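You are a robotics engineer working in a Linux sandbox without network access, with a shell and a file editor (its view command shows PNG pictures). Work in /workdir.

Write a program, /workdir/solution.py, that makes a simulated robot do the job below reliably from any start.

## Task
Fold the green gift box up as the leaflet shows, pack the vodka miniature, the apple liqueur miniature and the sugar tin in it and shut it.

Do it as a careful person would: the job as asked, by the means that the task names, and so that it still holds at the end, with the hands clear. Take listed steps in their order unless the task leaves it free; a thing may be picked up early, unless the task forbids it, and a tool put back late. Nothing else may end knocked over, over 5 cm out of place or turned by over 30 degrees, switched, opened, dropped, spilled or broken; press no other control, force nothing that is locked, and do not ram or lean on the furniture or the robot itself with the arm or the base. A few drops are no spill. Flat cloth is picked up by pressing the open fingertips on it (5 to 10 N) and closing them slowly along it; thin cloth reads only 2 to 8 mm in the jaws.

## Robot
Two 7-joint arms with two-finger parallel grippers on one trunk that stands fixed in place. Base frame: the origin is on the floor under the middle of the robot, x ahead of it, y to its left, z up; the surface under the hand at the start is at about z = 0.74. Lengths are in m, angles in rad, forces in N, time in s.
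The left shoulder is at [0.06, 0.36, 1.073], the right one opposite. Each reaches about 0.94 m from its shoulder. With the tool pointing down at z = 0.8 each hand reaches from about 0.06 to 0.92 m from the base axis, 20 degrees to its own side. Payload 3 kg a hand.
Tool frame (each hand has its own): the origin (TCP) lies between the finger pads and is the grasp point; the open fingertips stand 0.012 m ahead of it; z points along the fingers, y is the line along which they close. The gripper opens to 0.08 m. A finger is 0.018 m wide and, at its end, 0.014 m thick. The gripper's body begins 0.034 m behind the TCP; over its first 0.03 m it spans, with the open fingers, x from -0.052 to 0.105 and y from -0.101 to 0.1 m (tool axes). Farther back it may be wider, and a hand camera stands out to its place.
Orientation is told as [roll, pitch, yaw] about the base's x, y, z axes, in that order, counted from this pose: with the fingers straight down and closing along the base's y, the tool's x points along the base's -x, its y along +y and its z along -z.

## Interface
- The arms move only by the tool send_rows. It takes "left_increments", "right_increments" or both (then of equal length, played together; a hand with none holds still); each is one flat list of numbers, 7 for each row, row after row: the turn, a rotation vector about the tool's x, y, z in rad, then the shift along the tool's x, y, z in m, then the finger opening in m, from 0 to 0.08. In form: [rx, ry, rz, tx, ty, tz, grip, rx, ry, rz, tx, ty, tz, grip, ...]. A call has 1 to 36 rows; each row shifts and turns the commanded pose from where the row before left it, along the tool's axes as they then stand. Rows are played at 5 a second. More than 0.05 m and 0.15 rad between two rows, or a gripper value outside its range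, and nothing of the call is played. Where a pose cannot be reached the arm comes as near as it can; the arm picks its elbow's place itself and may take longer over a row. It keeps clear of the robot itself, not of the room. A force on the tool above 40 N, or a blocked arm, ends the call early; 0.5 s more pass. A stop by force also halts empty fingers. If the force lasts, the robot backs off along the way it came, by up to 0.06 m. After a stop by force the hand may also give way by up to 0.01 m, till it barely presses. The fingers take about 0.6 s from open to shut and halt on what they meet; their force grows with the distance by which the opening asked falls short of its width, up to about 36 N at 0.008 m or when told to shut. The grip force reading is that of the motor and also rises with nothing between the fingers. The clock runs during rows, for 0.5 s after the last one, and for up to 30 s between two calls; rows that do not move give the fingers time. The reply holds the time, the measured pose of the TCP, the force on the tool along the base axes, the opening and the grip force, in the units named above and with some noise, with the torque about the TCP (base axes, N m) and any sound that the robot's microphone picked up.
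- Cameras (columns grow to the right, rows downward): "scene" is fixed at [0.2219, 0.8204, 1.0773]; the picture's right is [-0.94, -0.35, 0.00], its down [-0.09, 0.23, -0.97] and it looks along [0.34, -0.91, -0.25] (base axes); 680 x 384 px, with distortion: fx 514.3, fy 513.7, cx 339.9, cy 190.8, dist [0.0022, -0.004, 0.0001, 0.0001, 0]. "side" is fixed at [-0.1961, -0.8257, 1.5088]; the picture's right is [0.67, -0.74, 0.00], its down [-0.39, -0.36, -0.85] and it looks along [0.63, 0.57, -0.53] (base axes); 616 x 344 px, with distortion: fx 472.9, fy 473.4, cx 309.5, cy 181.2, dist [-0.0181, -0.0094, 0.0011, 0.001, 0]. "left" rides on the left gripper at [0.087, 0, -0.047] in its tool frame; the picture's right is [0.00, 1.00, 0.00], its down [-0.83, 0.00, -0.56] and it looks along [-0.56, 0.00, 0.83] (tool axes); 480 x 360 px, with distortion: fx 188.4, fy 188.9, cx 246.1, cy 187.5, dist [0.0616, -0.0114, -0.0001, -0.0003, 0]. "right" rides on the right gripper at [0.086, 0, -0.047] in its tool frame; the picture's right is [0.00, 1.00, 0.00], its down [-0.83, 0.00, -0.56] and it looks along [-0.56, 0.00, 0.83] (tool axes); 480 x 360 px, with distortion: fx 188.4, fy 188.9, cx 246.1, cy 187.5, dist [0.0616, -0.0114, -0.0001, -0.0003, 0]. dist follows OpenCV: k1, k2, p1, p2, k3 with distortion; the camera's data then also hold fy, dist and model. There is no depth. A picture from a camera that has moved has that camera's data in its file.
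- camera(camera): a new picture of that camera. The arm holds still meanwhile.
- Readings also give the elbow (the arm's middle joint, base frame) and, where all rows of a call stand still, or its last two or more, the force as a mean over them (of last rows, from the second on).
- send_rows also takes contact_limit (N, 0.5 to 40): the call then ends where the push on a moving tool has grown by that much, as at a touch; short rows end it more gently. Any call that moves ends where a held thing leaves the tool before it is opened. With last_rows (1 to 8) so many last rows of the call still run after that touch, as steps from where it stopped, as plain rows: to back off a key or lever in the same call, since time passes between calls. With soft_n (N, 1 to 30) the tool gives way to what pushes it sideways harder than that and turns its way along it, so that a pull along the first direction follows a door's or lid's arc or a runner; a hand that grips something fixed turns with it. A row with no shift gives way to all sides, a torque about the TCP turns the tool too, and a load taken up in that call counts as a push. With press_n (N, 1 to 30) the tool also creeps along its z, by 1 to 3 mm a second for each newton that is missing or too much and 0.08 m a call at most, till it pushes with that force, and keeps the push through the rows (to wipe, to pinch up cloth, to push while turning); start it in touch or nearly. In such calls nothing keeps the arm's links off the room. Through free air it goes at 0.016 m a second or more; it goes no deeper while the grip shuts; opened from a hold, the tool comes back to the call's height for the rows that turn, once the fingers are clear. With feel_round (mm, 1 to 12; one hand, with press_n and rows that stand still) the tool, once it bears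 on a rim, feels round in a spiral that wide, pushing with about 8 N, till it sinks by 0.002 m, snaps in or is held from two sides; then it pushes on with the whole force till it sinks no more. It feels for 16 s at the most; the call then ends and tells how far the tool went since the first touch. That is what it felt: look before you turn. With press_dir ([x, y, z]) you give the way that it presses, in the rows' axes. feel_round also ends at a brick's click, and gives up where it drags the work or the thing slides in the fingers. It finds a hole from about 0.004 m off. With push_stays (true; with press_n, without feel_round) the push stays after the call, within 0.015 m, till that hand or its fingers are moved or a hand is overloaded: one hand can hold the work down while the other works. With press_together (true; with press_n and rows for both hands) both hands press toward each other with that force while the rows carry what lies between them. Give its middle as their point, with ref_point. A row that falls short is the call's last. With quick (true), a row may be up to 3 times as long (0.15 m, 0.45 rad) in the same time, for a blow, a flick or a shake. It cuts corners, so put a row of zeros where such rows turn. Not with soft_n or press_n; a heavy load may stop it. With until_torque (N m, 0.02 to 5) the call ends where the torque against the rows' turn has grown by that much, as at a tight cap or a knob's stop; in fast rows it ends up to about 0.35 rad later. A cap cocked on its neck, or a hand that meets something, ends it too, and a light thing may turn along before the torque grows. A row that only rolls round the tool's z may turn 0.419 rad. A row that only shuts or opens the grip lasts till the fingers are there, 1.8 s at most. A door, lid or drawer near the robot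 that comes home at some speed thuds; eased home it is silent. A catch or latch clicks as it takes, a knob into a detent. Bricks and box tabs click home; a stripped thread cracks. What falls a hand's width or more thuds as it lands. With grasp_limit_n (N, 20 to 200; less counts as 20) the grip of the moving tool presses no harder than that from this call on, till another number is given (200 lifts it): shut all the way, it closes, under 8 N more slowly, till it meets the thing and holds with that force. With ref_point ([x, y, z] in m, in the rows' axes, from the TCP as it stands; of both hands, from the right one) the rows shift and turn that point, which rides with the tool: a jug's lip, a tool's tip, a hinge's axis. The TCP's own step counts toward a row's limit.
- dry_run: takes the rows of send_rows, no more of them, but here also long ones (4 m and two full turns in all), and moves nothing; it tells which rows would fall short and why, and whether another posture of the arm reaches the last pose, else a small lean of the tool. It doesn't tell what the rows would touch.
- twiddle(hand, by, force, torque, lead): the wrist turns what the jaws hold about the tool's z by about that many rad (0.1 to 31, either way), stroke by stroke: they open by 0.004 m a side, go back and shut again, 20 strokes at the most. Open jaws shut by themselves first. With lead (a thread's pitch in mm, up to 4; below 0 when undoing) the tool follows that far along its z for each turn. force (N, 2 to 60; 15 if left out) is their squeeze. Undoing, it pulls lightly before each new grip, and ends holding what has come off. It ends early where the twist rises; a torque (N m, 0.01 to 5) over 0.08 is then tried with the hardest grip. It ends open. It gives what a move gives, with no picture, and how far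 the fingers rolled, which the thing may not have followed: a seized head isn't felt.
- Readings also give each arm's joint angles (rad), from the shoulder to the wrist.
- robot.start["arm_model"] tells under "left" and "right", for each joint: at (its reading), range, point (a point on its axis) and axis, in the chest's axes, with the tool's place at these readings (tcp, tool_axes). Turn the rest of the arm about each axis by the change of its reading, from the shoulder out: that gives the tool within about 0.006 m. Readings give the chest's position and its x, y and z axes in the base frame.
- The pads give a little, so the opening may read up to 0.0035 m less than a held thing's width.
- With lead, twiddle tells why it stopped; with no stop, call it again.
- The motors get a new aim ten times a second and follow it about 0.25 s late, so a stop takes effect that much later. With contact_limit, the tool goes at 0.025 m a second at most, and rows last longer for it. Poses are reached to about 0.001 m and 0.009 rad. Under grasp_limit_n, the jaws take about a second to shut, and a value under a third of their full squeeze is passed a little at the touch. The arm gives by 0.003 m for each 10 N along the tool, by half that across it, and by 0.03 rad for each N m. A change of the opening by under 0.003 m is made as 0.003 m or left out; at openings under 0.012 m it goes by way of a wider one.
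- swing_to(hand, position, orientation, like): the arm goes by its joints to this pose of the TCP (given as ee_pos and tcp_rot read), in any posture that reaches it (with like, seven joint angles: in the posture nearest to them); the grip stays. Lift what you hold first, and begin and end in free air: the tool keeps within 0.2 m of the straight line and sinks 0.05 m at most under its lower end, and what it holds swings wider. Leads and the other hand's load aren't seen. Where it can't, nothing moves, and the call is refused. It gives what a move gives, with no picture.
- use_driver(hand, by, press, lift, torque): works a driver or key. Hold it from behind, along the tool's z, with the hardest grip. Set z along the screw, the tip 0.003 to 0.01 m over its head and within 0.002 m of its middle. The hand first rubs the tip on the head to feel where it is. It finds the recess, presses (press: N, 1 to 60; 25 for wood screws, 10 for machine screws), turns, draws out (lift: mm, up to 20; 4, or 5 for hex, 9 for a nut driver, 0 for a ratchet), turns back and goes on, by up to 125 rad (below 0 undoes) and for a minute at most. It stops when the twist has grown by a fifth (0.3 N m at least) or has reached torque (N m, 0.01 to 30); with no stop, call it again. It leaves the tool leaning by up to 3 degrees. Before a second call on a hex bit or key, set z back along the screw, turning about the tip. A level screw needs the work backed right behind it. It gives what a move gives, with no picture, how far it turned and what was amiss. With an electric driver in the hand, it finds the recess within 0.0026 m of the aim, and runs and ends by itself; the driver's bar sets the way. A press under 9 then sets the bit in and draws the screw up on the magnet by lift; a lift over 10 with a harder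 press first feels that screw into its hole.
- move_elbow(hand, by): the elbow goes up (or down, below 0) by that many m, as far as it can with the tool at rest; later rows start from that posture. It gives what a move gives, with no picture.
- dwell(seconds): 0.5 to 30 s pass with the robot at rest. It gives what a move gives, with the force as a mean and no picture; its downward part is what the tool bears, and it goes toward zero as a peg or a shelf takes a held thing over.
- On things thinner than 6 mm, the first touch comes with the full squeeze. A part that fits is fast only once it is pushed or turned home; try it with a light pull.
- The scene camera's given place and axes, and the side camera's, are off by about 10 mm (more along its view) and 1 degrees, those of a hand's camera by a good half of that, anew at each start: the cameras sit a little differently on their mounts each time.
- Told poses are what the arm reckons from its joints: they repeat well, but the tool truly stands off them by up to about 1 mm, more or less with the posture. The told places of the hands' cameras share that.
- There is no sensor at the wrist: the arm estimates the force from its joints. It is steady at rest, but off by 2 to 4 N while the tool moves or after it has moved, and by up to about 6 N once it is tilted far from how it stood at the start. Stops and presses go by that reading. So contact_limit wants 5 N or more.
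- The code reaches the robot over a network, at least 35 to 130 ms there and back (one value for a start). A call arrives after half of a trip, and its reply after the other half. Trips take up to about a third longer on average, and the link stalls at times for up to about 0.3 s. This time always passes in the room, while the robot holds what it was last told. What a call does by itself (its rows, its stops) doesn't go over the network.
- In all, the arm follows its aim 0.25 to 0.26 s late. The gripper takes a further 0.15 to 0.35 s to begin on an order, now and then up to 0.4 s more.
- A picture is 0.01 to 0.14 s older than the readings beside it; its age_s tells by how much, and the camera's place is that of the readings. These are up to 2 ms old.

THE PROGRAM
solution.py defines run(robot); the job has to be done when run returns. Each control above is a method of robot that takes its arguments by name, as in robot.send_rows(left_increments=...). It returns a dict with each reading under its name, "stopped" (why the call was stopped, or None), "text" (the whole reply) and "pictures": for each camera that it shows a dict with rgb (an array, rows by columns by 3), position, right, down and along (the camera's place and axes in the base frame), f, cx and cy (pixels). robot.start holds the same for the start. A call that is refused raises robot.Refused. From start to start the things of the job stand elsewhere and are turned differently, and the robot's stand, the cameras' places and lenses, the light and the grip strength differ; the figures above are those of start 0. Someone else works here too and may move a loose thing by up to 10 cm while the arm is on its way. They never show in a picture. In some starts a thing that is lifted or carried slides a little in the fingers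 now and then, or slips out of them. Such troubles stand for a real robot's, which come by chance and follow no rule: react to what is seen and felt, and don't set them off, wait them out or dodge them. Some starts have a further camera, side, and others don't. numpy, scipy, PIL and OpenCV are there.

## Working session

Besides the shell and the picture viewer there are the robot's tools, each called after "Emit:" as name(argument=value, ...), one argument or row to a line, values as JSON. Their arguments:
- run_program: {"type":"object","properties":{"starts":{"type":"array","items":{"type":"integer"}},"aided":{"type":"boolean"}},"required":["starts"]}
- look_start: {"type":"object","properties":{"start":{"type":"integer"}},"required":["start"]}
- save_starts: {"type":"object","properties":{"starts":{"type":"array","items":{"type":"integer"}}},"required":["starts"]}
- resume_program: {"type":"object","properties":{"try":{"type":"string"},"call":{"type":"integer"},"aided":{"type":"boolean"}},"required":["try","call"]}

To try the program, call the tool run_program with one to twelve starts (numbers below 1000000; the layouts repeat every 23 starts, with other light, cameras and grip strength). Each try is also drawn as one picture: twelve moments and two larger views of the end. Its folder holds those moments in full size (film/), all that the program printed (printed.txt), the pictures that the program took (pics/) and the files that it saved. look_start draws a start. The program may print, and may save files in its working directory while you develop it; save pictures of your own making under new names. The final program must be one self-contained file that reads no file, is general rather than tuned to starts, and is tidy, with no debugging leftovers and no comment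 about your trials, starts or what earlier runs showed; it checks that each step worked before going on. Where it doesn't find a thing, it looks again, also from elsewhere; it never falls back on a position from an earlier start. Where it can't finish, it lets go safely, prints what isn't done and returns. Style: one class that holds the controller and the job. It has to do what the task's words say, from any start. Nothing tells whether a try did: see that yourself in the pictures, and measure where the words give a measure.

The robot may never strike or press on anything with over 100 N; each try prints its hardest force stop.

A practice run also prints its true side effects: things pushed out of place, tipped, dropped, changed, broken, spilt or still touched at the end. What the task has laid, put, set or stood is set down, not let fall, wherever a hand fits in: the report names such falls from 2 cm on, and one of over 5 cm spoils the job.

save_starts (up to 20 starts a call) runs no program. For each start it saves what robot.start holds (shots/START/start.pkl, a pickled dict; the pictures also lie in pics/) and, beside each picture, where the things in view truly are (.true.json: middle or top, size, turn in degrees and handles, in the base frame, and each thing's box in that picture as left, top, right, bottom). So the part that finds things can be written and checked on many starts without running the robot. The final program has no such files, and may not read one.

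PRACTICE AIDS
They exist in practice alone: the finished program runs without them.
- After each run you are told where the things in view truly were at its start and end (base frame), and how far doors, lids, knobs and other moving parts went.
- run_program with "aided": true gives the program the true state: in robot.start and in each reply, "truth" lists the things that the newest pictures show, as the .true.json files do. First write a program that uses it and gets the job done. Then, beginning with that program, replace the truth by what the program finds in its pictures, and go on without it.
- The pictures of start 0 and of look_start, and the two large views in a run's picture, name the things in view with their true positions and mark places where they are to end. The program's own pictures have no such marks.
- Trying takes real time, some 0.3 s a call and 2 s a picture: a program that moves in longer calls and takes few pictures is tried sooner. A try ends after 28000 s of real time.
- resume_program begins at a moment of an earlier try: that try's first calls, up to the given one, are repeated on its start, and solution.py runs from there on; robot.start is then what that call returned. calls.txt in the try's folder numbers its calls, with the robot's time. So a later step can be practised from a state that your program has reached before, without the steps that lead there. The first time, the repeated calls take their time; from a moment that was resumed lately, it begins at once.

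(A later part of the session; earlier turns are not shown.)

Emit:
run_program(
  starts=[39977,510,511,512,513,514,515,516,517,518,519,520],
)

```text
start 39977: the program ran to its end; ended at 1031 s after 514 calls; force stops 0; side effects: none; picture: runs/110_start39977/film.png
truly, at the start (base frame, m): green gift box middle [0.383, -0.113, 0.741], turned -93.0 degrees; vodka miniature middle [0.303, -0.418, 0.75], turned 75.0 degrees; green gift box inside top [0.387, -0.114, 0.743], turned -93.0 degrees; apple liqueur miniature middle [0.514, -0.389, 0.75], turned 63.0 degrees; sugar tin middle [0.583, 0.087, 0.749], turned -23.0 degrees; green gift box left lid wing middle [0.573, -0.007, 0.741], turned to 0.0 degrees (shut 90.0, open 0.0); green gift box tuck flap middle [0.655, -0.126, 0.741], turned to -0.0 degrees (shut 90.0, open 0.0); green gift box lid middle [0.567, -0.122, 0.741], turned to -0.0 degrees (shut 90.0, open 0.0); green gift box left back ear middle [0.48, 0.01, 0.741], turned to 0.0 degrees (shut 90.0, open 0.0); gift box leaflet middle [0.817, -0.247, 0.873], turned -93.0 degrees; green gift box right inner wall middle [0.373, -0.317, 0.741], turned to 0.0 degrees (shut 90.0, open 0.0); green gift box back wall middle [0.476, -0.118, 0.741], turned to -0.0 degrees (shut 90.0, open 0.0); green gift box right wall top middle [0.375, -0.283, 0.741], turned to 0.0 degrees (shut 90.0, open 0.0); green gift box right outer wall middle [0.376, -0.248, 0.741], turned to 0.0 degrees (shut 90.0, open 0.0); green gift box right lid wing middle [0.563, -0.237, 0.741], turned to 0.0 degrees (shut 90.0, open 0.0); green gift box right front ear middle [0.285, -0.236, 0.741], turned to -0.0 degrees (shut 90.0, open 0.0)
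truly, at the end (base frame, m): green gift box middle [0.467, 0.068, 0.741], turned -83.0 degrees; vodka miniature middle [0.462, 0.118, 0.753], turned 98.0 degrees; green gift box inside top [0.471, 0.068, 0.743], turned -83.0 degrees; apple liqueur miniature middle [0.473, 0.021, 0.753], turned 96.0 degrees; sugar tin middle [0.466, 0.068, 0.752], turned -16.0 degrees; green gift box left wall top middle [0.455, 0.167, 0.804], turned to 91.2 degrees (shut 90.0, open 0.0); green gift box left outer wall middle [0.455, 0.17, 0.773], turned to 89.6 degrees (shut 90.0, open 0.0); green gift box left lid wing middle [0.456, 0.159, 0.779], turned to 89.9 degrees (shut 90.0, open 0.0); green gift box left front ear middle [0.421, 0.163, 0.772], turned to 89.5 degrees (shut 90.0, open 0.0); green gift box left inner wall middle [0.456, 0.163, 0.773], turned to 88.2 degrees (shut 90.0, open 0.0); green gift box left back ear middle [0.488, 0.171, 0.771], turned to 89.6 degrees (shut 90.0, open 0.0); green gift box lid middle [0.468, 0.068, 0.802], turned to 91.1 degrees (shut 90.0, open 0.0); green gift box right wall top middle [0.479, -0.032, 0.805], turned to 88.3 degrees (shut 90.0, open 0.0); green gift box tuck flap middle [0.409, 0.06, 0.772], turned to 88.5 degrees (shut 90.0, open 0.0); green gift box front wall middle [0.406, 0.06, 0.773], turned to 89.2 degrees (shut 90.0, open 0.0); green gift box back wall middle [0.528, 0.075, 0.773], turned to 91.1 degrees (shut 90.0, open 0.0)
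truly, parts that move: green gift box left lid wing turns from 90 (shut) to 0 (open) degrees: 0 at the start, 0 to 152.1 on the way, 89.9 at the end; green gift box tuck flap turns from 90 (shut) to 0 (open) degrees: -0 at the start, -1.1 to 110.3 on the way, 88.5 at the end; green gift box lid turns from 90 (shut) to 0 (open) degrees: -0 at the start, -4.9 to 91.1 on the way, 91.1 at the end; green gift box left back ear turns from 90 (shut) to 0 (open) degrees: 0 at the start, 0 to 147.6 on the way, 89.6 at the end; green gift box right inner wall turns from 90 (shut) to 0 (open) degrees: 0 at the start, 0 to 116.3 on the way, 91 at the end; green gift box back wall turns from 90 (shut) to 0 (open) degrees: -0 at the start, -0 to 92.3 on the way, 91.1 at the end; green gift box right wall top turns from 90 (shut) to 0 (open) degrees: 0 at the start, 0 to 98.9 on the way, 88.3 at the end; green gift box right outer wall turns from 90 (shut) to 0 (open) degrees: 0 at the start, 0 to 90.4 on the way, 89.6 at the end
The box is folded, packed and shut.

start 510: the program ran to its end; ended at 937 s after 456 calls; force stops 0; side effects: none; picture: runs/110_start510/film.png
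truly, at the start (base frame, m): green gift box middle [0.407, 0.105, 0.741], turned -87.0 degrees; vodka miniature middle [0.429, -0.182, 0.75], turned -177.0 degrees; green gift box inside top [0.411, 0.105, 0.743], turned -87.0 degrees; apple liqueur miniature middle [0.607, -0.109, 0.75], turned -50.0 degrees; sugar tin middle [0.519, 0.509, 0.749], turned 130.0 degrees; green gift box right lid wing middle [0.598, -0.001, 0.741], turned to 0.0 degrees (shut 90.0, open 0.0); green gift box left wall top middle [0.398, 0.275, 0.741], turned to 0.0 degrees (shut 90.0, open 0.0); green gift box right back ear middle [0.505, -0.018, 0.741], turned to 0.0 degrees (shut 90.0, open 0.0); green gift box left outer wall middle [0.4, 0.24, 0.741], turned to 0.0 degrees (shut 90.0, open 0.0); green gift box left back ear middle [0.492, 0.237, 0.741], turned to 0.0 degrees (shut 90.0, open 0.0); green gift box left inner wall middle [0.397, 0.309, 0.741], turned to 0.0 degrees (shut 90.0, open 0.0); green gift box right inner wall middle [0.418, -0.099, 0.741], turned to 0.0 degrees (shut 90.0, open 0.0); green gift box left front ear middle [0.309, 0.227, 0.741], turned to -0.0 degrees (shut 90.0, open 0.0); green gift box left lid wing middle [0.586, 0.23, 0.741], turned to 0.0 degrees (shut 90.0, open 0.0); green gift box right wall top middle [0.416, -0.065, 0.741], turned to 0.0 degrees (shut 90.0, open 0.0); green gift box right outer wall middle [0.414, -0.03, 0.741], turned to 0.0 degrees (shut 90.0, open 0.0)
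truly, at the end (base frame, m): green gift box middle [0.462, 0.139, 0.741], turned -93.0 degrees; vodka miniature middle [0.465, 0.188, 0.753], turned 88.0 degrees; green gift box inside top [0.466, 0.139, 0.743], turned -93.0 degrees; apple liqueur miniature middle [0.461, 0.09, 0.753], turned -93.0 degrees; sugar tin middle [0.464, 0.137, 0.752], turned 127.0 degrees; green gift box left wall top middle [0.468, 0.239, 0.805], turned to 89.1 degrees (shut 90.0, open 0.0); green gift box left outer wall middle [0.468, 0.242, 0.773], turned to 89.6 degrees (shut 90.0, open 0.0); green gift box left lid wing middle [0.468, 0.231, 0.779], turned to 89.2 degrees (shut 90.0, open 0.0); green gift box left inner wall middle [0.468, 0.235, 0.774], turned to 90.3 degrees (shut 90.0, open 0.0); green gift box left front ear middle [0.434, 0.241, 0.772], turned to 89.5 degrees (shut 90.0, open 0.0); green gift box left back ear middle [0.501, 0.237, 0.771], turned to 89.6 degrees (shut 90.0, open 0.0); green gift box right wall top middle [0.456, 0.039, 0.805], turned to 88.9 degrees (shut 90.0, open 0.0); green gift box lid middle [0.462, 0.139, 0.802], turned to 91.1 degrees (shut 90.0, open 0.0); green gift box tuck flap middle [0.403, 0.142, 0.772], turned to 88.5 degrees (shut 90.0, open 0.0); green gift box front wall middle [0.4, 0.143, 0.773], turned to 89.2 degrees (shut 90.0, open 0.0); green gift box back wall middle [0.523, 0.135, 0.773], turned to 91.1 degrees (shut 90.0, open 0.0)
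truly, parts that move: green gift box right lid wing turns from 90 (shut) to 0 (open) degrees: 0 at the start, 0 to 151.5 on the way, 89.5 at the end; green gift box left wall top turns from 90 (shut) to 0 (open) degrees: 0 at the start, 0 to 99.3 on the way, 89.1 at the end; green gift box right back ear turns from 90 (shut) to 0 (open) degrees: 0 at the start, 0 to 147.6 on the way, 89.5 at the end; green gift box left outer wall turns from 90 (shut) to 0 (open) degrees: 0 at the start, 0 to 90.4 on the way, 89.6 at the end; green gift box left back ear turns from 90 (shut) to 0 (open) degrees: 0 at the start, 0 to 147.1 on the way, 89.6 at the end; green gift box left inner wall turns from 90 (shut) to 0 (open) degrees: 0 at the start, 0 to 113.7 on the way, 90.3 at the end; green gift box right inner wall turns from 90 (shut) to 0 (open) degrees: 0 at the start, 0 to 113.7 on the way, 90.4 at the end; green gift box left front ear turns from 90 (shut) to 0 (open) degrees: -0 at the start, -28.7 to 145.5 on the way, 89.5 at the end
The box is folded, packed and shut.

start 511: the program ran to its end; ended at 933 s after 455 calls; force stops 0; side effects: none; picture: runs/110_start511/film.png
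truly, at the start (base frame, m): green gift box middle [0.471, 0.147, 0.741], turned -79.0 degrees; vodka miniature middle [0.66, -0.153, 0.75], turned 3.0 degrees; green gift box inside top [0.475, 0.148, 0.743], turned -79.0 degrees; apple liqueur miniature middle [0.69, -0.038, 0.75], turned -108.0 degrees; sugar tin middle [0.605, 0.422, 0.749], turned 95.0 degrees; green gift box right inner wall middle [0.509, -0.053, 0.741], turned to 0.0 degrees (shut 90.0, open 0.0); green gift box left back ear middle [0.538, 0.289, 0.741], turned to 0.0 degrees (shut 90.0, open 0.0); green gift box left lid wing middle [0.632, 0.295, 0.741], turned to 0.0 degrees (shut 90.0, open 0.0); green gift box right wall top middle [0.503, -0.02, 0.741], turned to 0.0 degrees (shut 90.0, open 0.0); green gift box left inner wall middle [0.433, 0.348, 0.741], turned to 0.0 degrees (shut 90.0, open 0.0); green gift box left wall top middle [0.44, 0.314, 0.741], turned to 0.0 degrees (shut 90.0, open 0.0); green gift box right back ear middle [0.585, 0.039, 0.741], turned to 0.0 degrees (shut 90.0, open 0.0); green gift box left outer wall middle [0.446, 0.28, 0.741], turned to 0.0 degrees (shut 90.0, open 0.0); green gift box right outer wall middle [0.497, 0.015, 0.741], turned to 0.0 degrees (shut 90.0, open 0.0); green gift box right lid wing middle [0.675, 0.068, 0.741], turned to 0.0 degrees (shut 90.0, open 0.0); green gift box back wall middle [0.563, 0.165, 0.741], turned to -0.0 degrees (shut 90.0, open 0.0)
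truly, at the end (base frame, m): green gift box middle [0.502, 0.163, 0.741], turned -88.0 degrees; vodka miniature middle [0.499, 0.213, 0.753], turned -87.0 degrees; green gift box inside top [0.506, 0.163, 0.743], turned -88.0 degrees; apple liqueur miniature middle [0.504, 0.115, 0.753], turned -87.0 degrees; sugar tin middle [0.502, 0.161, 0.752], turned 97.0 degrees; green gift box left wall top middle [0.497, 0.263, 0.804], turned to 90.8 degrees (shut 90.0, open 0.0); green gift box left outer wall middle [0.497, 0.266, 0.773], turned to 89.6 degrees (shut 90.0, open 0.0); green gift box left lid wing middle [0.498, 0.255, 0.779], turned to 89.1 degrees (shut 90.0, open 0.0); green gift box left front ear middle [0.463, 0.261, 0.772], turned to 89.5 degrees (shut 90.0, open 0.0); green gift box left inner wall middle [0.497, 0.259, 0.773], turned to 88.6 degrees (shut 90.0, open 0.0); green gift box left back ear middle [0.531, 0.264, 0.771], turned to 89.6 degrees (shut 90.0, open 0.0); green gift box lid middle [0.502, 0.163, 0.802], turned to 91.2 degrees (shut 90.0, open 0.0); green gift box right wall top middle [0.506, 0.063, 0.805], turned to 88.5 degrees (shut 90.0, open 0.0); green gift box tuck flap middle [0.443, 0.16, 0.772], turned to 88.4 degrees (shut 90.0, open 0.0); green gift box front wall middle [0.44, 0.16, 0.773], turned to 89.3 degrees (shut 90.0, open 0.0); green gift box back wall middle [0.562, 0.166, 0.773], turned to 91.1 degrees (shut 90.0, open 0.0)
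truly, parts that move: green gift box right inner wall turns from 90 (shut) to 0 (open) degrees: 0 at the start, 0 to 113.5 on the way, 90.9 at the end; green gift box left back ear turns from 90 (shut) to 0 (open) degrees: 0 at the start, 0 to 146.5 on the way, 89.6 at the end; green gift box left lid wing turns from 90 (shut) to 0 (open) degrees: 0 at the start, 0 to 150.1 on the way, 89.1 at the end; green gift box right wall top turns from 90 (shut) to 0 (open) degrees: 0 at the start, 0 to 98.9 on the way, 88.5 at the end; green gift box left inner wall turns from 90 (shut) to 0 (open) degrees: 0 at the start, 0 to 116.5 on the way, 88.6 at the end; green gift box left wall top turns from 90 (shut) to 0 (open) degrees: 0 at the start, 0 to 99.2 on the way, 90.8 at the end; green gift box right back ear turns from 90 (shut) to 0 (open) degrees: 0 at the start, 0 to 146.3 on the way, 89.5 at the end; green gift box left outer wall turns from 90 (shut) to 0 (open) degrees: 0 at the start, 0 to 90.4 on the way, 89.6 at the end
The box is folded, packed and shut.

start 512: the program ran to its end; ended at 972 s after 480 calls; force stops 0; side effects: none; picture: runs/110_start512/film.png
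truly, at the start (base frame, m): green gift box middle [0.564, -0.011, 0.741], turned -76.0 degrees; vodka miniature middle [0.47, -0.333, 0.75], turned -119.0 degrees; green gift box inside top [0.568, -0.01, 0.743], turned -76.0 degrees; apple liqueur miniature middle [0.737, -0.268, 0.75], turned -115.0 degrees; sugar tin middle [0.526, 0.3, 0.749], turned 44.0 degrees; green gift box right inner wall middle [0.612, -0.21, 0.741], turned to 0.0 degrees (shut 90.0, open 0.0); green gift box left back ear middle [0.624, 0.134, 0.741], turned to 0.0 degrees (shut 90.0, open 0.0); green gift box right wall top middle [0.604, -0.177, 0.741], turned to 0.0 degrees (shut 90.0, open 0.0); green gift box right front ear middle [0.505, -0.157, 0.741], turned to -0.0 degrees (shut 90.0, open 0.0); green gift box left lid wing middle [0.717, 0.144, 0.741], turned to 0.0 degrees (shut 90.0, open 0.0); green gift box left inner wall middle [0.516, 0.187, 0.741], turned to 0.0 degrees (shut 90.0, open 0.0); green gift box right outer wall middle [0.596, -0.143, 0.741], turned to 0.0 degrees (shut 90.0, open 0.0); green gift box left wall top middle [0.524, 0.154, 0.741], turned to 0.0 degrees (shut 90.0, open 0.0); green gift box left outer wall middle [0.533, 0.12, 0.741], turned to 0.0 degrees (shut 90.0, open 0.0); green gift box right back ear middle [0.683, -0.114, 0.741], turned to 0.0 degrees (shut 90.0, open 0.0); green gift box back wall middle [0.655, 0.01, 0.741], turned to -0.0 degrees (shut 90.0, open 0.0)
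truly, at the end (base frame, m): green gift box middle [0.506, -0.002, 0.741], turned -84.0 degrees; vodka miniature middle [0.497, 0.047, 0.753], turned -81.0 degrees; green gift box inside top [0.51, -0.002, 0.743], turned -84.0 degrees; apple liqueur miniature middle [0.507, -0.048, 0.753], turned -85.0 degrees; sugar tin middle [0.506, -0.004, 0.752], turned 49.0 degrees; green gift box left wall top middle [0.496, 0.098, 0.805], turned to 89.7 degrees (shut 90.0, open 0.0); green gift box left outer wall middle [0.496, 0.101, 0.773], turned to 89.6 degrees (shut 90.0, open 0.0); green gift box left lid wing middle [0.497, 0.089, 0.779], turned to 90.2 degrees (shut 90.0, open 0.0); green gift box left inner wall middle [0.496, 0.094, 0.774], turned to 89.6 degrees (shut 90.0, open 0.0); green gift box left front ear middle [0.462, 0.094, 0.772], turned to 89.5 degrees (shut 90.0, open 0.0); green gift box left back ear middle [0.529, 0.101, 0.771], turned to 89.6 degrees (shut 90.0, open 0.0); green gift box lid middle [0.506, -0.002, 0.802], turned to 91.1 degrees (shut 90.0, open 0.0); green gift box right wall top middle [0.516, -0.102, 0.805], turned to 89.3 degrees (shut 90.0, open 0.0); green gift box tuck flap middle [0.448, -0.008, 0.772], turned to 88.5 degrees (shut 90.0, open 0.0); green gift box front wall middle [0.445, -0.008, 0.773], turned to 89.2 degrees (shut 90.0, open 0.0); green gift box back wall middle [0.567, 0.004, 0.773], turned to 91.1 degrees (shut 90.0, open 0.0)
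truly, parts that move: green gift box right inner wall turns from 90 (shut) to 0 (open) degrees: 0 at the start, 0 to 109.4 on the way, 90 at the end; green gift box left back ear turns from 90 (shut) to 0 (open) degrees: 0 at the start, 0 to 147.3 on the way, 89.6 at the end; green gift box right wall top turns from 90 (shut) to 0 (open) degrees: 0 at the start, 0 to 99.3 on the way, 89.3 at the end; green gift box right front ear turns from 90 (shut) to 0 (open) degrees: -0 at the start, -32.5 to 145.6 on the way, 89.5 at the end; green gift box left lid wing turns from 90 (shut) to 0 (open) degrees: 0 at the start, 0 to 152.6 on the way, 90.2 at the end; green gift box left inner wall turns from 90 (shut) to 0 (open) degrees: 0 at the start, 0 to 111.3 on the way, 89.6 at the end; green gift box right outer wall turns from 90 (shut) to 0 (open) degrees: 0 at the start, 0 to 90.4 on the way, 89.6 at the end; green gift box left wall top turns from 90 (shut) to 0 (open) degrees: 0 at the start, 0 to 99.2 on the way, 89.7 at the end
Could not close the left side: the left wall did not come up
The box is folded, packed and shut.

start 513: the program ran to its end; ended at 989 s after 483 calls; force stops 0; side effects: none; picture: runs/110_start513/film.png
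truly, at the start (base frame, m): green gift box middle [0.503, 0.148, 0.741], turned -110.0 degrees; vodka miniature middle [0.533, -0.243, 0.75], turned 98.0 degrees; green gift box inside top [0.507, 0.146, 0.743], turned -110.0 degrees; apple liqueur miniature middle [0.635, -0.138, 0.75], turned -30.0 degrees; sugar tin middle [0.699, 0.362, 0.749], turned -25.0 degrees; green gift box right lid wing middle [0.639, -0.024, 0.741], turned to 0.0 degrees (shut 90.0, open 0.0); green gift box left front ear middle [0.46, 0.298, 0.741], turned to -0.0 degrees (shut 90.0, open 0.0); green gift box left outer wall middle [0.549, 0.275, 0.741], turned to 0.0 degrees (shut 90.0, open 0.0); green gift box left wall top middle [0.56, 0.307, 0.741], turned to 0.0 degrees (shut 90.0, open 0.0); green gift box right back ear middle [0.546, -0.003, 0.741], turned to 0.0 degrees (shut 90.0, open 0.0); green gift box left inner wall middle [0.572, 0.34, 0.741], turned to 0.0 degrees (shut 90.0, open 0.0); green gift box front wall middle [0.416, 0.179, 0.741], turned to 0.0 degrees (shut 90.0, open 0.0); green gift box left back ear middle [0.632, 0.237, 0.741], turned to 0.0 degrees (shut 90.0, open 0.0); green gift box right inner wall middle [0.434, -0.045, 0.741], turned to 0.0 degrees (shut 90.0, open 0.0); green gift box right wall top middle [0.446, -0.012, 0.741], turned to 0.0 degrees (shut 90.0, open 0.0); green gift box right outer wall middle [0.458, 0.02, 0.741], turned to 0.0 degrees (shut 90.0, open 0.0)
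truly, at the end (base frame, m): green gift box middle [0.479, 0.089, 0.741], turned -88.0 degrees; vodka miniature middle [0.479, 0.14, 0.753], turned 92.0 degrees; green gift box inside top [0.483, 0.089, 0.743], turned -88.0 degrees; apple liqueur miniature middle [0.484, 0.041, 0.753], turned -87.0 degrees; sugar tin middle [0.479, 0.088, 0.752], turned -24.0 degrees; green gift box left wall top middle [0.475, 0.189, 0.805], turned to 88.7 degrees (shut 90.0, open 0.0); green gift box left outer wall middle [0.475, 0.193, 0.773], turned to 89.6 degrees (shut 90.0, open 0.0); green gift box left lid wing middle [0.476, 0.181, 0.779], turned to 89.8 degrees (shut 90.0, open 0.0); green gift box left inner wall middle [0.475, 0.186, 0.774], turned to 90.7 degrees (shut 90.0, open 0.0); green gift box left front ear middle [0.441, 0.188, 0.772], turned to 89.5 degrees (shut 90.0, open 0.0); green gift box left back ear middle [0.509, 0.191, 0.771], turned to 89.6 degrees (shut 90.0, open 0.0); green gift box lid middle [0.48, 0.089, 0.802], turned to 91.1 degrees (shut 90.0, open 0.0); green gift box right wall top middle [0.484, -0.011, 0.805], turned to 88.6 degrees (shut 90.0, open 0.0); green gift box tuck flap middle [0.42, 0.087, 0.772], turned to 88.5 degrees (shut 90.0, open 0.0); green gift box front wall middle [0.417, 0.087, 0.773], turned to 89.2 degrees (shut 90.0, open 0.0); green gift box back wall middle [0.54, 0.092, 0.773], turned to 91.1 degrees (shut 90.0, open 0.0)
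truly, parts that move: green gift box right lid wing turns from 90 (shut) to 0 (open) degrees: 0 at the start, 0 to 151.7 on the way, 89.6 at the end; green gift box left front ear turns from 90 (shut) to 0 (open) degrees: -0 at the start, -27.9 to 145.8 on the way, 89.5 at the end; green gift box left outer wall turns from 90 (shut) to 0 (open) degrees: 0 at the start, 0 to 90.4 on the way, 89.6 at the end; green gift box left wall top turns from 90 (shut) to 0 (open) degrees: 0 at the start, -0.4 to 99.2 on the way, 88.7 at the end; green gift box right back ear turns from 90 (shut) to 0 (open) degrees: 0 at the start, 0 to 147.1 on the way, 89.5 at the end; green gift box left inner wall turns from 90 (shut) to 0 (open) degrees: 0 at the start, -0.3 to 118.2 on the way, 90.7 at the end; green gift box front wall turns from 90 (shut) to 0 (open) degrees: 0 at the start, 0 to 148.3 on the way, 89.2 at the end; green gift box left back ear turns from 90 (shut) to 0 (open) degrees: 0 at the start, 0 to 147.1 on the way, 89.6 at the end
Could not raise the back wall: stopped in row 7 (right hand): the held thing left the tool; the commanded pose is now the measured one
The box is folded, packed and shut.

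start 514: the program ran to its end; ended at 955 s after 473 calls; force stops 0; side effects: none; picture: runs/110_start514/film.png
truly, at the start (base frame, m): green gift box middle [0.449, 0.073, 0.741], turned -112.0 degrees; vodka miniature middle [0.423, -0.274, 0.75], turned -49.0 degrees; green gift box inside top [0.452, 0.071, 0.743], turned -112.0 degrees; apple liqueur miniature middle [0.623, -0.238, 0.75], turned -120.0 degrees; sugar tin middle [0.699, 0.236, 0.749], turned 122.0 degrees; green gift box left outer wall middle [0.499, 0.198, 0.741], turned to 0.0 degrees (shut 90.0, open 0.0); green gift box left wall top middle [0.512, 0.231, 0.741], turned to 0.0 degrees (shut 90.0, open 0.0); green gift box left back ear middle [0.581, 0.157, 0.741], turned to 0.0 degrees (shut 90.0, open 0.0); green gift box left inner wall middle [0.524, 0.263, 0.741], turned to 0.0 degrees (shut 90.0, open 0.0); green gift box left front ear middle [0.411, 0.225, 0.741], turned to -0.0 degrees (shut 90.0, open 0.0); green gift box back wall middle [0.535, 0.038, 0.741], turned to -0.0 degrees (shut 90.0, open 0.0); green gift box right lid wing middle [0.578, -0.103, 0.741], turned to 0.0 degrees (shut 90.0, open 0.0); green gift box right back ear middle [0.487, -0.079, 0.741], turned to 0.0 degrees (shut 90.0, open 0.0); green gift box front wall middle [0.363, 0.107, 0.741], turned to 0.0 degrees (shut 90.0, open 0.0); green gift box left lid wing middle [0.664, 0.111, 0.741], turned to 0.0 degrees (shut 90.0, open 0.0); green gift box right inner wall middle [0.373, -0.117, 0.741], turned to 0.0 degrees (shut 90.0, open 0.0)
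truly, at the end (base frame, m): green gift box middle [0.446, 0.041, 0.741], turned -91.0 degrees; vodka miniature middle [0.447, 0.092, 0.753], turned -89.0 degrees; green gift box inside top [0.45, 0.041, 0.743], turned -91.0 degrees; apple liqueur miniature middle [0.445, -0.007, 0.753], turned -91.0 degrees; sugar tin middle [0.445, 0.04, 0.752], turned 120.0 degrees; green gift box left wall top middle [0.447, 0.141, 0.805], turned to 88.7 degrees (shut 90.0, open 0.0); green gift box left outer wall middle [0.447, 0.145, 0.773], turned to 89.6 degrees (shut 90.0, open 0.0); green gift box left lid wing middle [0.447, 0.133, 0.779], turned to 89.6 degrees (shut 90.0, open 0.0); green gift box left front ear middle [0.412, 0.142, 0.772], turned to 89.5 degrees (shut 90.0, open 0.0); green gift box left inner wall middle [0.447, 0.138, 0.774], turned to 90.6 degrees (shut 90.0, open 0.0); green gift box left back ear middle [0.48, 0.141, 0.771], turned to 89.6 degrees (shut 90.0, open 0.0); green gift box lid middle [0.446, 0.041, 0.802], turned to 91.0 degrees (shut 90.0, open 0.0); green gift box right wall top middle [0.445, -0.059, 0.805], turned to 88.6 degrees (shut 90.0, open 0.0); green gift box tuck flap middle [0.387, 0.042, 0.772], turned to 88.6 degrees (shut 90.0, open 0.0); green gift box front wall middle [0.384, 0.042, 0.773], turned to 89.2 degrees (shut 90.0, open 0.0); green gift box back wall middle [0.506, 0.041, 0.773], turned to 91.2 degrees (shut 90.0, open 0.0)
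truly, parts that move: green gift box left outer wall turns from 90 (shut) to 0 (open) degrees: 0 at the start, 0 to 90.4 on the way, 89.6 at the end; green gift box left wall top turns from 90 (shut) to 0 (open) degrees: 0 at the start, 0 to 99.2 on the way, 88.7 at the end; green gift box left back ear turns from 90 (shut) to 0 (open) degrees: 0 at the start, 0 to 147.5 on the way, 89.6 at the end; green gift box left inner wall turns from 90 (shut) to 0 (open) degrees: 0 at the start, 0 to 118.5 on the way, 90.6 at the end; green gift box left front ear turns from 90 (shut) to 0 (open) degrees: -0 at the start, -28.3 to 145.9 on the way, 89.5 at the end; green gift box back wall turns from 90 (shut) to 0 (open) degrees: -0 at the start, -0 to 92.5 on the way, 91.2 at the end; green gift box right lid wing turns from 90 (shut) to 0 (open) degrees: 0 at the start, 0 to 151.9 on the way, 89.8 at the end; green gift box right back ear turns from 90 (shut) to 0 (open) degrees: 0 at the start, 0 to 147 on the way, 89.5 at the end
Could not pack the apple liqueur miniature: the apple liqueur miniature is not between the fingers
The box is folded, packed and shut.

start 515: the program ran to its end; ended at 970 s after 455 calls; force stops 0; side effects: none; picture: runs/110_start515/film.png
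truly, at the start (base frame, m): green gift box middle [0.415, 0.116, 0.741], turned -86.0 degrees; vodka miniature middle [0.359, -0.191, 0.75], turned 85.0 degrees; green gift box inside top [0.419, 0.116, 0.743], turned -86.0 degrees; apple liqueur miniature middle [0.572, -0.144, 0.75], turned 51.0 degrees; sugar tin middle [0.734, 0.337, 0.749], turned 168.0 degrees; gift box leaflet middle [0.858, -0.023, 0.873], turned -96.0 degrees; green gift box left back ear middle [0.498, 0.249, 0.741], turned to 0.0 degrees (shut 90.0, open 0.0); green gift box left lid wing middle [0.592, 0.244, 0.741], turned to 0.0 degrees (shut 90.0, open 0.0); green gift box right lid wing middle [0.609, 0.014, 0.741], turned to 0.0 degrees (shut 90.0, open 0.0); green gift box left inner wall middle [0.401, 0.319, 0.741], turned to 0.0 degrees (shut 90.0, open 0.0); green gift box left wall top middle [0.403, 0.285, 0.741], turned to 0.0 degrees (shut 90.0, open 0.0); green gift box left outer wall middle [0.406, 0.25, 0.741], turned to 0.0 degrees (shut 90.0, open 0.0); green gift box right back ear middle [0.516, -0.005, 0.741], turned to 0.0 degrees (shut 90.0, open 0.0); green gift box right inner wall middle [0.43, -0.088, 0.741], turned to 0.0 degrees (shut 90.0, open 0.0); green gift box right wall top middle [0.428, -0.054, 0.741], turned to 0.0 degrees (shut 90.0, open 0.0); green gift box back wall middle [0.508, 0.122, 0.741], turned to -0.0 degrees (shut 90.0, open 0.0)
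truly, at the end (base frame, m): green gift box middle [0.458, 0.104, 0.741], turned -90.0 degrees; vodka miniature middle [0.459, 0.156, 0.753], turned 88.0 degrees; green gift box inside top [0.462, 0.104, 0.743], turned -90.0 degrees; apple liqueur miniature middle [0.457, 0.058, 0.753], turned 88.0 degrees; sugar tin middle [0.459, 0.103, 0.752], turned 167.0 degrees; green gift box left wall top middle [0.459, 0.204, 0.805], turned to 89.3 degrees (shut 90.0, open 0.0); green gift box left outer wall middle [0.459, 0.207, 0.773], turned to 89.6 degrees (shut 90.0, open 0.0); green gift box left lid wing middle [0.46, 0.195, 0.779], turned to 91.2 degrees (shut 90.0, open 0.0); green gift box left front ear middle [0.425, 0.204, 0.772], turned to 89.5 degrees (shut 90.0, open 0.0); green gift box left inner wall middle [0.459, 0.2, 0.774], turned to 90.0 degrees (shut 90.0, open 0.0); green gift box left back ear middle [0.493, 0.203, 0.771], turned to 89.6 degrees (shut 90.0, open 0.0); green gift box lid middle [0.459, 0.104, 0.802], turned to 91.1 degrees (shut 90.0, open 0.0); green gift box right wall top middle [0.458, 0.003, 0.805], turned to 89.5 degrees (shut 90.0, open 0.0); green gift box tuck flap middle [0.4, 0.104, 0.772], turned to 88.5 degrees (shut 90.0, open 0.0); green gift box front wall middle [0.397, 0.104, 0.773], turned to 89.2 degrees (shut 90.0, open 0.0); green gift box back wall middle [0.519, 0.103, 0.773], turned to 91.1 degrees (shut 90.0, open 0.0)
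truly, parts that move: green gift box left back ear turns from 90 (shut) to 0 (open) degrees: 0 at the start, 0 to 146.7 on the way, 89.6 at the end; green gift box left lid wing turns from 90 (shut) to 0 (open) degrees: 0 at the start, 0 to 154 on the way, 91.2 at the end; green gift box right lid wing turns from 90 (shut) to 0 (open) degrees: 0 at the start, 0 to 151 on the way, 89.1 at the end; green gift box left inner wall turns from 90 (shut) to 0 (open) degrees: 0 at the start, 0 to 111.4 on the way, 90 at the end; green gift box left wall top turns from 90 (shut) to 0 (open) degrees: 0 at the start, 0 to 99.3 on the way, 89.3 at the end; green gift box left outer wall turns from 90 (shut) to 0 (open) degrees: 0 at the start, 0 to 90.4 on the way, 89.6 at the end; green gift box right back ear turns from 90 (shut) to 0 (open) degrees: 0 at the start, 0 to 147 on the way, 89.5 at the end; green gift box right inner wall turns from 90 (shut) to 0 (open) degrees: 0 at the start, 0 to 112.6 on the way, 89.9 at the end
The box is folded, packed and shut.

start 516: the program ran to its end; ended at 1021 s after 511 calls; force stops 0; side effects: none; picture: runs/110_start516/film.png
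truly, at the start (base frame, m): green gift box middle [0.568, 0.02, 0.741], turned -27.0 degrees; vodka miniature middle [0.467, -0.19, 0.75], turned 92.0 degrees; green gift box inside top [0.57, 0.023, 0.743], turned -27.0 degrees; apple liqueur miniature middle [0.612, -0.194, 0.75], turned -113.0 degrees; sugar tin middle [0.572, 0.376, 0.749], turned -139.0 degrees; green gift box left lid wing middle [0.55, 0.237, 0.741], turned to 0.0 degrees (shut 90.0, open 0.0); green gift box left back ear middle [0.497, 0.16, 0.741], turned to 0.0 degrees (shut 90.0, open 0.0); green gift box lid middle [0.652, 0.184, 0.741], turned to -0.0 degrees (shut 90.0, open 0.0); green gift box back wall middle [0.61, 0.103, 0.741], turned to -0.0 degrees (shut 90.0, open 0.0); green gift box tuck flap middle [0.693, 0.262, 0.741], turned to -0.0 degrees (shut 90.0, open 0.0); green gift box left outer wall middle [0.448, 0.082, 0.741], turned to 0.0 degrees (shut 90.0, open 0.0); green gift box left wall top middle [0.417, 0.098, 0.741], turned to 0.0 degrees (shut 90.0, open 0.0); green gift box front wall middle [0.525, -0.063, 0.741], turned to 0.0 degrees (shut 90.0, open 0.0); green gift box right front ear middle [0.639, -0.12, 0.741], turned to -0.0 degrees (shut 90.0, open 0.0); green gift box left inner wall middle [0.386, 0.113, 0.741], turned to 0.0 degrees (shut 90.0, open 0.0); green gift box right lid wing middle [0.755, 0.132, 0.741], turned to 0.0 degrees (shut 90.0, open 0.0)
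truly, at the end (base frame, m): green gift box middle [0.48, 0.104, 0.741], turned -86.0 degrees; vodka miniature middle [0.477, 0.155, 0.753], turned 93.0 degrees; green gift box inside top [0.484, 0.104, 0.743], turned -86.0 degrees; apple liqueur miniature middle [0.483, 0.057, 0.753], turned -86.0 degrees; sugar tin middle [0.479, 0.103, 0.752], turned -135.0 degrees; green gift box left wall top middle [0.472, 0.204, 0.805], turned to 88.7 degrees (shut 90.0, open 0.0); green gift box left outer wall middle [0.472, 0.207, 0.773], turned to 89.6 degrees (shut 90.0, open 0.0); green gift box left lid wing middle [0.473, 0.196, 0.779], turned to 89.1 degrees (shut 90.0, open 0.0); green gift box left inner wall middle [0.473, 0.2, 0.774], turned to 90.6 degrees (shut 90.0, open 0.0); green gift box left front ear middle [0.438, 0.201, 0.772], turned to 89.5 degrees (shut 90.0, open 0.0); green gift box left back ear middle [0.506, 0.206, 0.771], turned to 89.6 degrees (shut 90.0, open 0.0); green gift box lid middle [0.48, 0.104, 0.802], turned to 91.1 degrees (shut 90.0, open 0.0); green gift box right wall top middle [0.487, 0.004, 0.805], turned to 89.2 degrees (shut 90.0, open 0.0); green gift box tuck flap middle [0.421, 0.1, 0.772], turned to 88.5 degrees (shut 90.0, open 0.0); green gift box front wall middle [0.418, 0.099, 0.773], turned to 89.2 degrees (shut 90.0, open 0.0); green gift box back wall middle [0.54, 0.108, 0.773], turned to 91.1 degrees (shut 90.0, open 0.0)
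truly, parts that move: green gift box left lid wing turns from 90 (shut) to 0 (open) degrees: 0 at the start, 0 to 150.5 on the way, 89.1 at the end; green gift box left back ear turns from 90 (shut) to 0 (open) degrees: 0 at the start, 0 to 146.4 on the way, 89.6 at the end; green gift box lid turns from 90 (shut) to 0 (open) degrees: -0 at the start, -5.2 to 91.1 on the way, 91.1 at the end; green gift box back wall turns from 90 (shut) to 0 (open) degrees: -0 at the start, -0 to 91.5 on the way, 91.1 at the end; green gift box tuck flap turns from 90 (shut) to 0 (open) degrees: -0 at the start, -0.7 to 111.4 on the way, 88.5 at the end; green gift box left outer wall turns from 90 (shut) to 0 (open) degrees: 0 at the start, 0 to 90.4 on the way, 89.6 at the end; green gift box left wall top turns from 90 (shut) to 0 (open) degrees: 0 at the start, 0 to 99.1 on the way, 88.7 at the end; green gift box front wall turns from 90 (shut) to 0 (open) degrees: 0 at the start, 0 to 148.5 on the way, 89.2 at the end
The box is folded, packed and shut.

start 517: the program ran to its end; ended at 969 s after 457 calls; force stops 0; side effects: none; picture: runs/110_start517/film.png
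truly, at the start (base frame, m): green gift box middle [0.403, 0.173, 0.741], turned -111.0 degrees; vodka miniature middle [0.317, -0.129, 0.75], turned -10.0 degrees; green gift box inside top [0.406, 0.172, 0.743], turned -111.0 degrees; apple liqueur miniature middle [0.438, -0.104, 0.75], turned -62.0 degrees; sugar tin middle [0.524, 0.457, 0.749], turned 175.0 degrees; green gift box left inner wall middle [0.476, 0.364, 0.741], turned to 0.0 degrees (shut 90.0, open 0.0); green gift box left wall top middle [0.464, 0.332, 0.741], turned to 0.0 degrees (shut 90.0, open 0.0); green gift box left front ear middle [0.363, 0.325, 0.741], turned to -0.0 degrees (shut 90.0, open 0.0); green gift box right lid wing middle [0.534, -0.001, 0.741], turned to 0.0 degrees (shut 90.0, open 0.0); green gift box left outer wall middle [0.451, 0.299, 0.741], turned to 0.0 degrees (shut 90.0, open 0.0); green gift box right back ear middle [0.442, 0.021, 0.741], turned to 0.0 degrees (shut 90.0, open 0.0); green gift box right inner wall middle [0.329, -0.017, 0.741], turned to 0.0 degrees (shut 90.0, open 0.0); green gift box right wall top middle [0.341, 0.015, 0.741], turned to 0.0 degrees (shut 90.0, open 0.0); green gift box left back ear middle [0.534, 0.259, 0.741], turned to 0.0 degrees (shut 90.0, open 0.0); green gift box right outer wall middle [0.354, 0.047, 0.741], turned to 0.0 degrees (shut 90.0, open 0.0); green gift box lid middle [0.575, 0.107, 0.741], turned to -0.0 degrees (shut 90.0, open 0.0)
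truly, at the end (base frame, m): green gift box middle [0.399, 0.199, 0.741], turned -92.0 degrees; vodka miniature middle [0.399, 0.25, 0.753], turned -93.0 degrees; green gift box inside top [0.403, 0.199, 0.743], turned -92.0 degrees; apple liqueur miniature middle [0.395, 0.15, 0.753], turned -91.0 degrees; sugar tin middle [0.398, 0.197, 0.752], turned 172.0 degrees; green gift box left wall top middle [0.403, 0.299, 0.805], turned to 88.9 degrees (shut 90.0, open 0.0); green gift box left outer wall middle [0.403, 0.302, 0.773], turned to 89.6 degrees (shut 90.0, open 0.0); green gift box left lid wing middle [0.403, 0.291, 0.779], turned to 90.0 degrees (shut 90.0, open 0.0); green gift box left inner wall middle [0.403, 0.295, 0.774], turned to 90.5 degrees (shut 90.0, open 0.0); green gift box left front ear middle [0.368, 0.3, 0.772], turned to 89.5 degrees (shut 90.0, open 0.0); green gift box left back ear middle [0.436, 0.297, 0.771], turned to 89.6 degrees (shut 90.0, open 0.0); green gift box lid middle [0.399, 0.199, 0.802], turned to 91.1 degrees (shut 90.0, open 0.0); green gift box right wall top middle [0.395, 0.099, 0.805], turned to 88.8 degrees (shut 90.0, open 0.0); green gift box tuck flap middle [0.34, 0.201, 0.772], turned to 88.5 degrees (shut 90.0, open 0.0); green gift box front wall middle [0.337, 0.201, 0.773], turned to 89.2 degrees (shut 90.0, open 0.0); green gift box back wall middle [0.46, 0.196, 0.773], turned to 91.1 degrees (shut 90.0, open 0.0)
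truly, parts that move: green gift box left inner wall turns from 90 (shut) to 0 (open) degrees: 0 at the start, 0 to 115.8 on the way, 90.5 at the end; green gift box left wall top turns from 90 (shut) to 0 (open) degrees: 0 at the start, 0 to 99.5 on the way, 88.9 at the end; green gift box left front ear turns from 90 (shut) to 0 (open) degrees: -0 at the start, -27.9 to 145.1 on the way, 89.5 at the end; green gift box right lid wing turns from 90 (shut) to 0 (open) degrees: 0 at the start, -1.5 to 152.3 on the way, 89.9 at the end; green gift box left outer wall turns from 90 (shut) to 0 (open) degrees: 0 at the start, 0 to 90.4 on the way, 89.6 at the end; green gift box right back ear turns from 90 (shut) to 0 (open) degrees: 0 at the start, 0 to 146.6 on the way, 89.5 at the end; green gift box right inner wall turns from 90 (shut) to 0 (open) degrees: 0 at the start, 0 to 113.3 on the way, 90.5 at the end; green gift box right wall top turns from 90 (shut) to 0 (open) degrees: 0 at the start, 0 to 99.4 on the way, 88.8 at the end
The box is folded, packed and shut.

start 518: the program ran to its end; ended at 948 s after 452 calls; force stops 0; side effects: none; picture: runs/110_start518/film.png
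truly, at the start (base frame, m): green gift box middle [0.398, -0.053, 0.741], turned -109.0 degrees; vodka miniature middle [0.39, -0.344, 0.75], turned 102.0 degrees; green gift box inside top [0.401, -0.054, 0.743], turned -109.0 degrees; apple liqueur miniature middle [0.567, -0.289, 0.75], turned -26.0 degrees; sugar tin middle [0.635, 0.282, 0.749], turned -133.0 degrees; green gift box left lid wing middle [0.61, -0.004, 0.741], turned to 0.0 degrees (shut 90.0, open 0.0); green gift box left back ear middle [0.526, 0.038, 0.741], turned to 0.0 degrees (shut 90.0, open 0.0); green gift box right lid wing middle [0.536, -0.222, 0.741], turned to 0.0 degrees (shut 90.0, open 0.0); green gift box left inner wall middle [0.464, 0.14, 0.741], turned to 0.0 degrees (shut 90.0, open 0.0); green gift box left wall top middle [0.453, 0.108, 0.741], turned to 0.0 degrees (shut 90.0, open 0.0); green gift box left outer wall middle [0.441, 0.075, 0.741], turned to 0.0 degrees (shut 90.0, open 0.0); green gift box right back ear middle [0.443, -0.203, 0.741], turned to 0.0 degrees (shut 90.0, open 0.0); green gift box tuck flap middle [0.655, -0.141, 0.741], turned to -0.0 degrees (shut 90.0, open 0.0); green gift box lid middle [0.572, -0.113, 0.741], turned to -0.0 degrees (shut 90.0, open 0.0); green gift box back wall middle [0.486, -0.083, 0.741], turned to -0.0 degrees (shut 90.0, open 0.0); green gift box right inner wall middle [0.332, -0.246, 0.741], turned to 0.0 degrees (shut 90.0, open 0.0)
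truly, at the end (base frame, m): green gift box middle [0.467, 0.025, 0.741], turned -90.0 degrees; vodka miniature middle [0.467, 0.075, 0.753], turned 91.0 degrees; green gift box inside top [0.471, 0.025, 0.743], turned -90.0 degrees; apple liqueur miniature middle [0.466, -0.024, 0.753], turned -90.0 degrees; sugar tin middle [0.464, 0.024, 0.752], turned -133.0 degrees; green gift box left wall top middle [0.466, 0.126, 0.804], turned to 91.0 degrees (shut 90.0, open 0.0); green gift box left outer wall middle [0.466, 0.129, 0.773], turned to 89.6 degrees (shut 90.0, open 0.0); green gift box left lid wing middle [0.467, 0.118, 0.779], turned to 89.1 degrees (shut 90.0, open 0.0); green gift box left front ear middle [0.432, 0.125, 0.772], turned to 89.5 degrees (shut 90.0, open 0.0); green gift box left inner wall middle [0.466, 0.122, 0.773], turned to 88.4 degrees (shut 90.0, open 0.0); green gift box left back ear middle [0.5, 0.126, 0.771], turned to 89.6 degrees (shut 90.0, open 0.0); green gift box right wall top middle [0.467, -0.075, 0.805], turned to 88.4 degrees (shut 90.0, open 0.0); green gift box lid middle [0.467, 0.025, 0.802], turned to 91.1 degrees (shut 90.0, open 0.0); green gift box tuck flap middle [0.408, 0.025, 0.772], turned to 88.5 degrees (shut 90.0, open 0.0); green gift box front wall middle [0.405, 0.025, 0.773], turned to 89.3 degrees (shut 90.0, open 0.0); green gift box back wall middle [0.528, 0.026, 0.773], turned to 91.1 degrees (shut 90.0, open 0.0)
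truly, parts that move: green gift box left lid wing turns from 90 (shut) to 0 (open) degrees: 0 at the start, 0 to 150.9 on the way, 89.1 at the end; green gift box left back ear turns from 90 (shut) to 0 (open) degrees: 0 at the start, 0 to 147.5 on the way, 89.6 at the end; green gift box right lid wing turns from 90 (shut) to 0 (open) degrees: 0 at the start, 0 to 152.9 on the way, 90.3 at the end; green gift box left inner wall turns from 90 (shut) to 0 (open) degrees: 0 at the start, 0 to 118.2 on the way, 88.4 at the end; green gift box left wall top turns from 90 (shut) to 0 (open) degrees: 0 at the start, 0 to 99.3 on the way, 91 at the end; green gift box left outer wall turns from 90 (shut) to 0 (open) degrees: 0 at the start, 0 to 90.4 on the way, 89.6 at the end; green gift box right back ear turns from 90 (shut) to 0 (open) degrees: 0 at the start, 0 to 147.5 on the way, 89.5 at the end; green gift box tuck flap turns from 90 (shut) to 0 (open) degrees: -0 at the start, -1.3 to 112.9 on the way, 88.5 at the end
The box is folded, packed and shut.

start 519: the program ran to its end; ended at 1055 s after 503 calls; force stops 1, the hardest at 49 N; side effects: none; picture: runs/110_start519/film.png
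truly, at the start (base frame, m): green gift box middle [0.52, 0.038, 0.741], turned -85.0 degrees; vodka miniature middle [0.398, -0.221, 0.75], turned 159.0 degrees; green gift box inside top [0.524, 0.039, 0.743], turned -85.0 degrees; apple liqueur miniature middle [0.674, -0.24, 0.75], turned 70.0 degrees; sugar tin middle [0.62, 0.308, 0.749], turned 48.0 degrees; green gift box right inner wall middle [0.539, -0.165, 0.741], turned to 0.0 degrees (shut 90.0, open 0.0); green gift box left inner wall middle [0.501, 0.241, 0.741], turned to 0.0 degrees (shut 90.0, open 0.0); green gift box left wall top middle [0.504, 0.207, 0.741], turned to 0.0 degrees (shut 90.0, open 0.0); green gift box right wall top middle [0.536, -0.131, 0.741], turned to 0.0 degrees (shut 90.0, open 0.0); green gift box left outer wall middle [0.508, 0.173, 0.741], turned to 0.0 degrees (shut 90.0, open 0.0); green gift box left front ear middle [0.417, 0.157, 0.741], turned to -0.0 degrees (shut 90.0, open 0.0); green gift box right outer wall middle [0.533, -0.096, 0.741], turned to 0.0 degrees (shut 90.0, open 0.0); green gift box right back ear middle [0.623, -0.08, 0.741], turned to 0.0 degrees (shut 90.0, open 0.0); green gift box left back ear middle [0.6, 0.174, 0.741], turned to 0.0 degrees (shut 90.0, open 0.0); green gift box right front ear middle [0.44, -0.097, 0.741], turned to -0.0 degrees (shut 90.0, open 0.0); green gift box right lid wing middle [0.715, -0.06, 0.741], turned to 0.0 degrees (shut 90.0, open 0.0)
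truly, at the end (base frame, m): green gift box middle [0.537, 0.025, 0.741], turned -84.0 degrees; vodka miniature middle [0.532, 0.074, 0.753], turned 98.0 degrees; green gift box inside top [0.541, 0.025, 0.743], turned -84.0 degrees; apple liqueur miniature middle [0.542, -0.022, 0.753], turned 96.0 degrees; sugar tin middle [0.538, 0.023, 0.752], turned 55.0 degrees; green gift box left wall top middle [0.526, 0.125, 0.805], turned to 88.8 degrees (shut 90.0, open 0.0); green gift box left outer wall middle [0.525, 0.128, 0.773], turned to 89.6 degrees (shut 90.0, open 0.0); green gift box left lid wing middle [0.527, 0.116, 0.779], turned to 90.5 degrees (shut 90.0, open 0.0); green gift box left inner wall middle [0.526, 0.121, 0.774], turned to 90.5 degrees (shut 90.0, open 0.0); green gift box left front ear middle [0.492, 0.121, 0.772], turned to 89.5 degrees (shut 90.0, open 0.0); green gift box left back ear middle [0.559, 0.128, 0.771], turned to 89.6 degrees (shut 90.0, open 0.0); green gift box lid middle [0.537, 0.025, 0.802], turned to 91.2 degrees (shut 90.0, open 0.0); green gift box right wall top middle [0.547, -0.075, 0.805], turned to 89.6 degrees (shut 90.0, open 0.0); green gift box tuck flap middle [0.478, 0.019, 0.772], turned to 88.4 degrees (shut 90.0, open 0.0); green gift box front wall middle [0.475, 0.018, 0.773], turned to 89.3 degrees (shut 90.0, open 0.0); green gift box back wall middle [0.597, 0.032, 0.773], turned to 91.0 degrees (shut 90.0, open 0.0)
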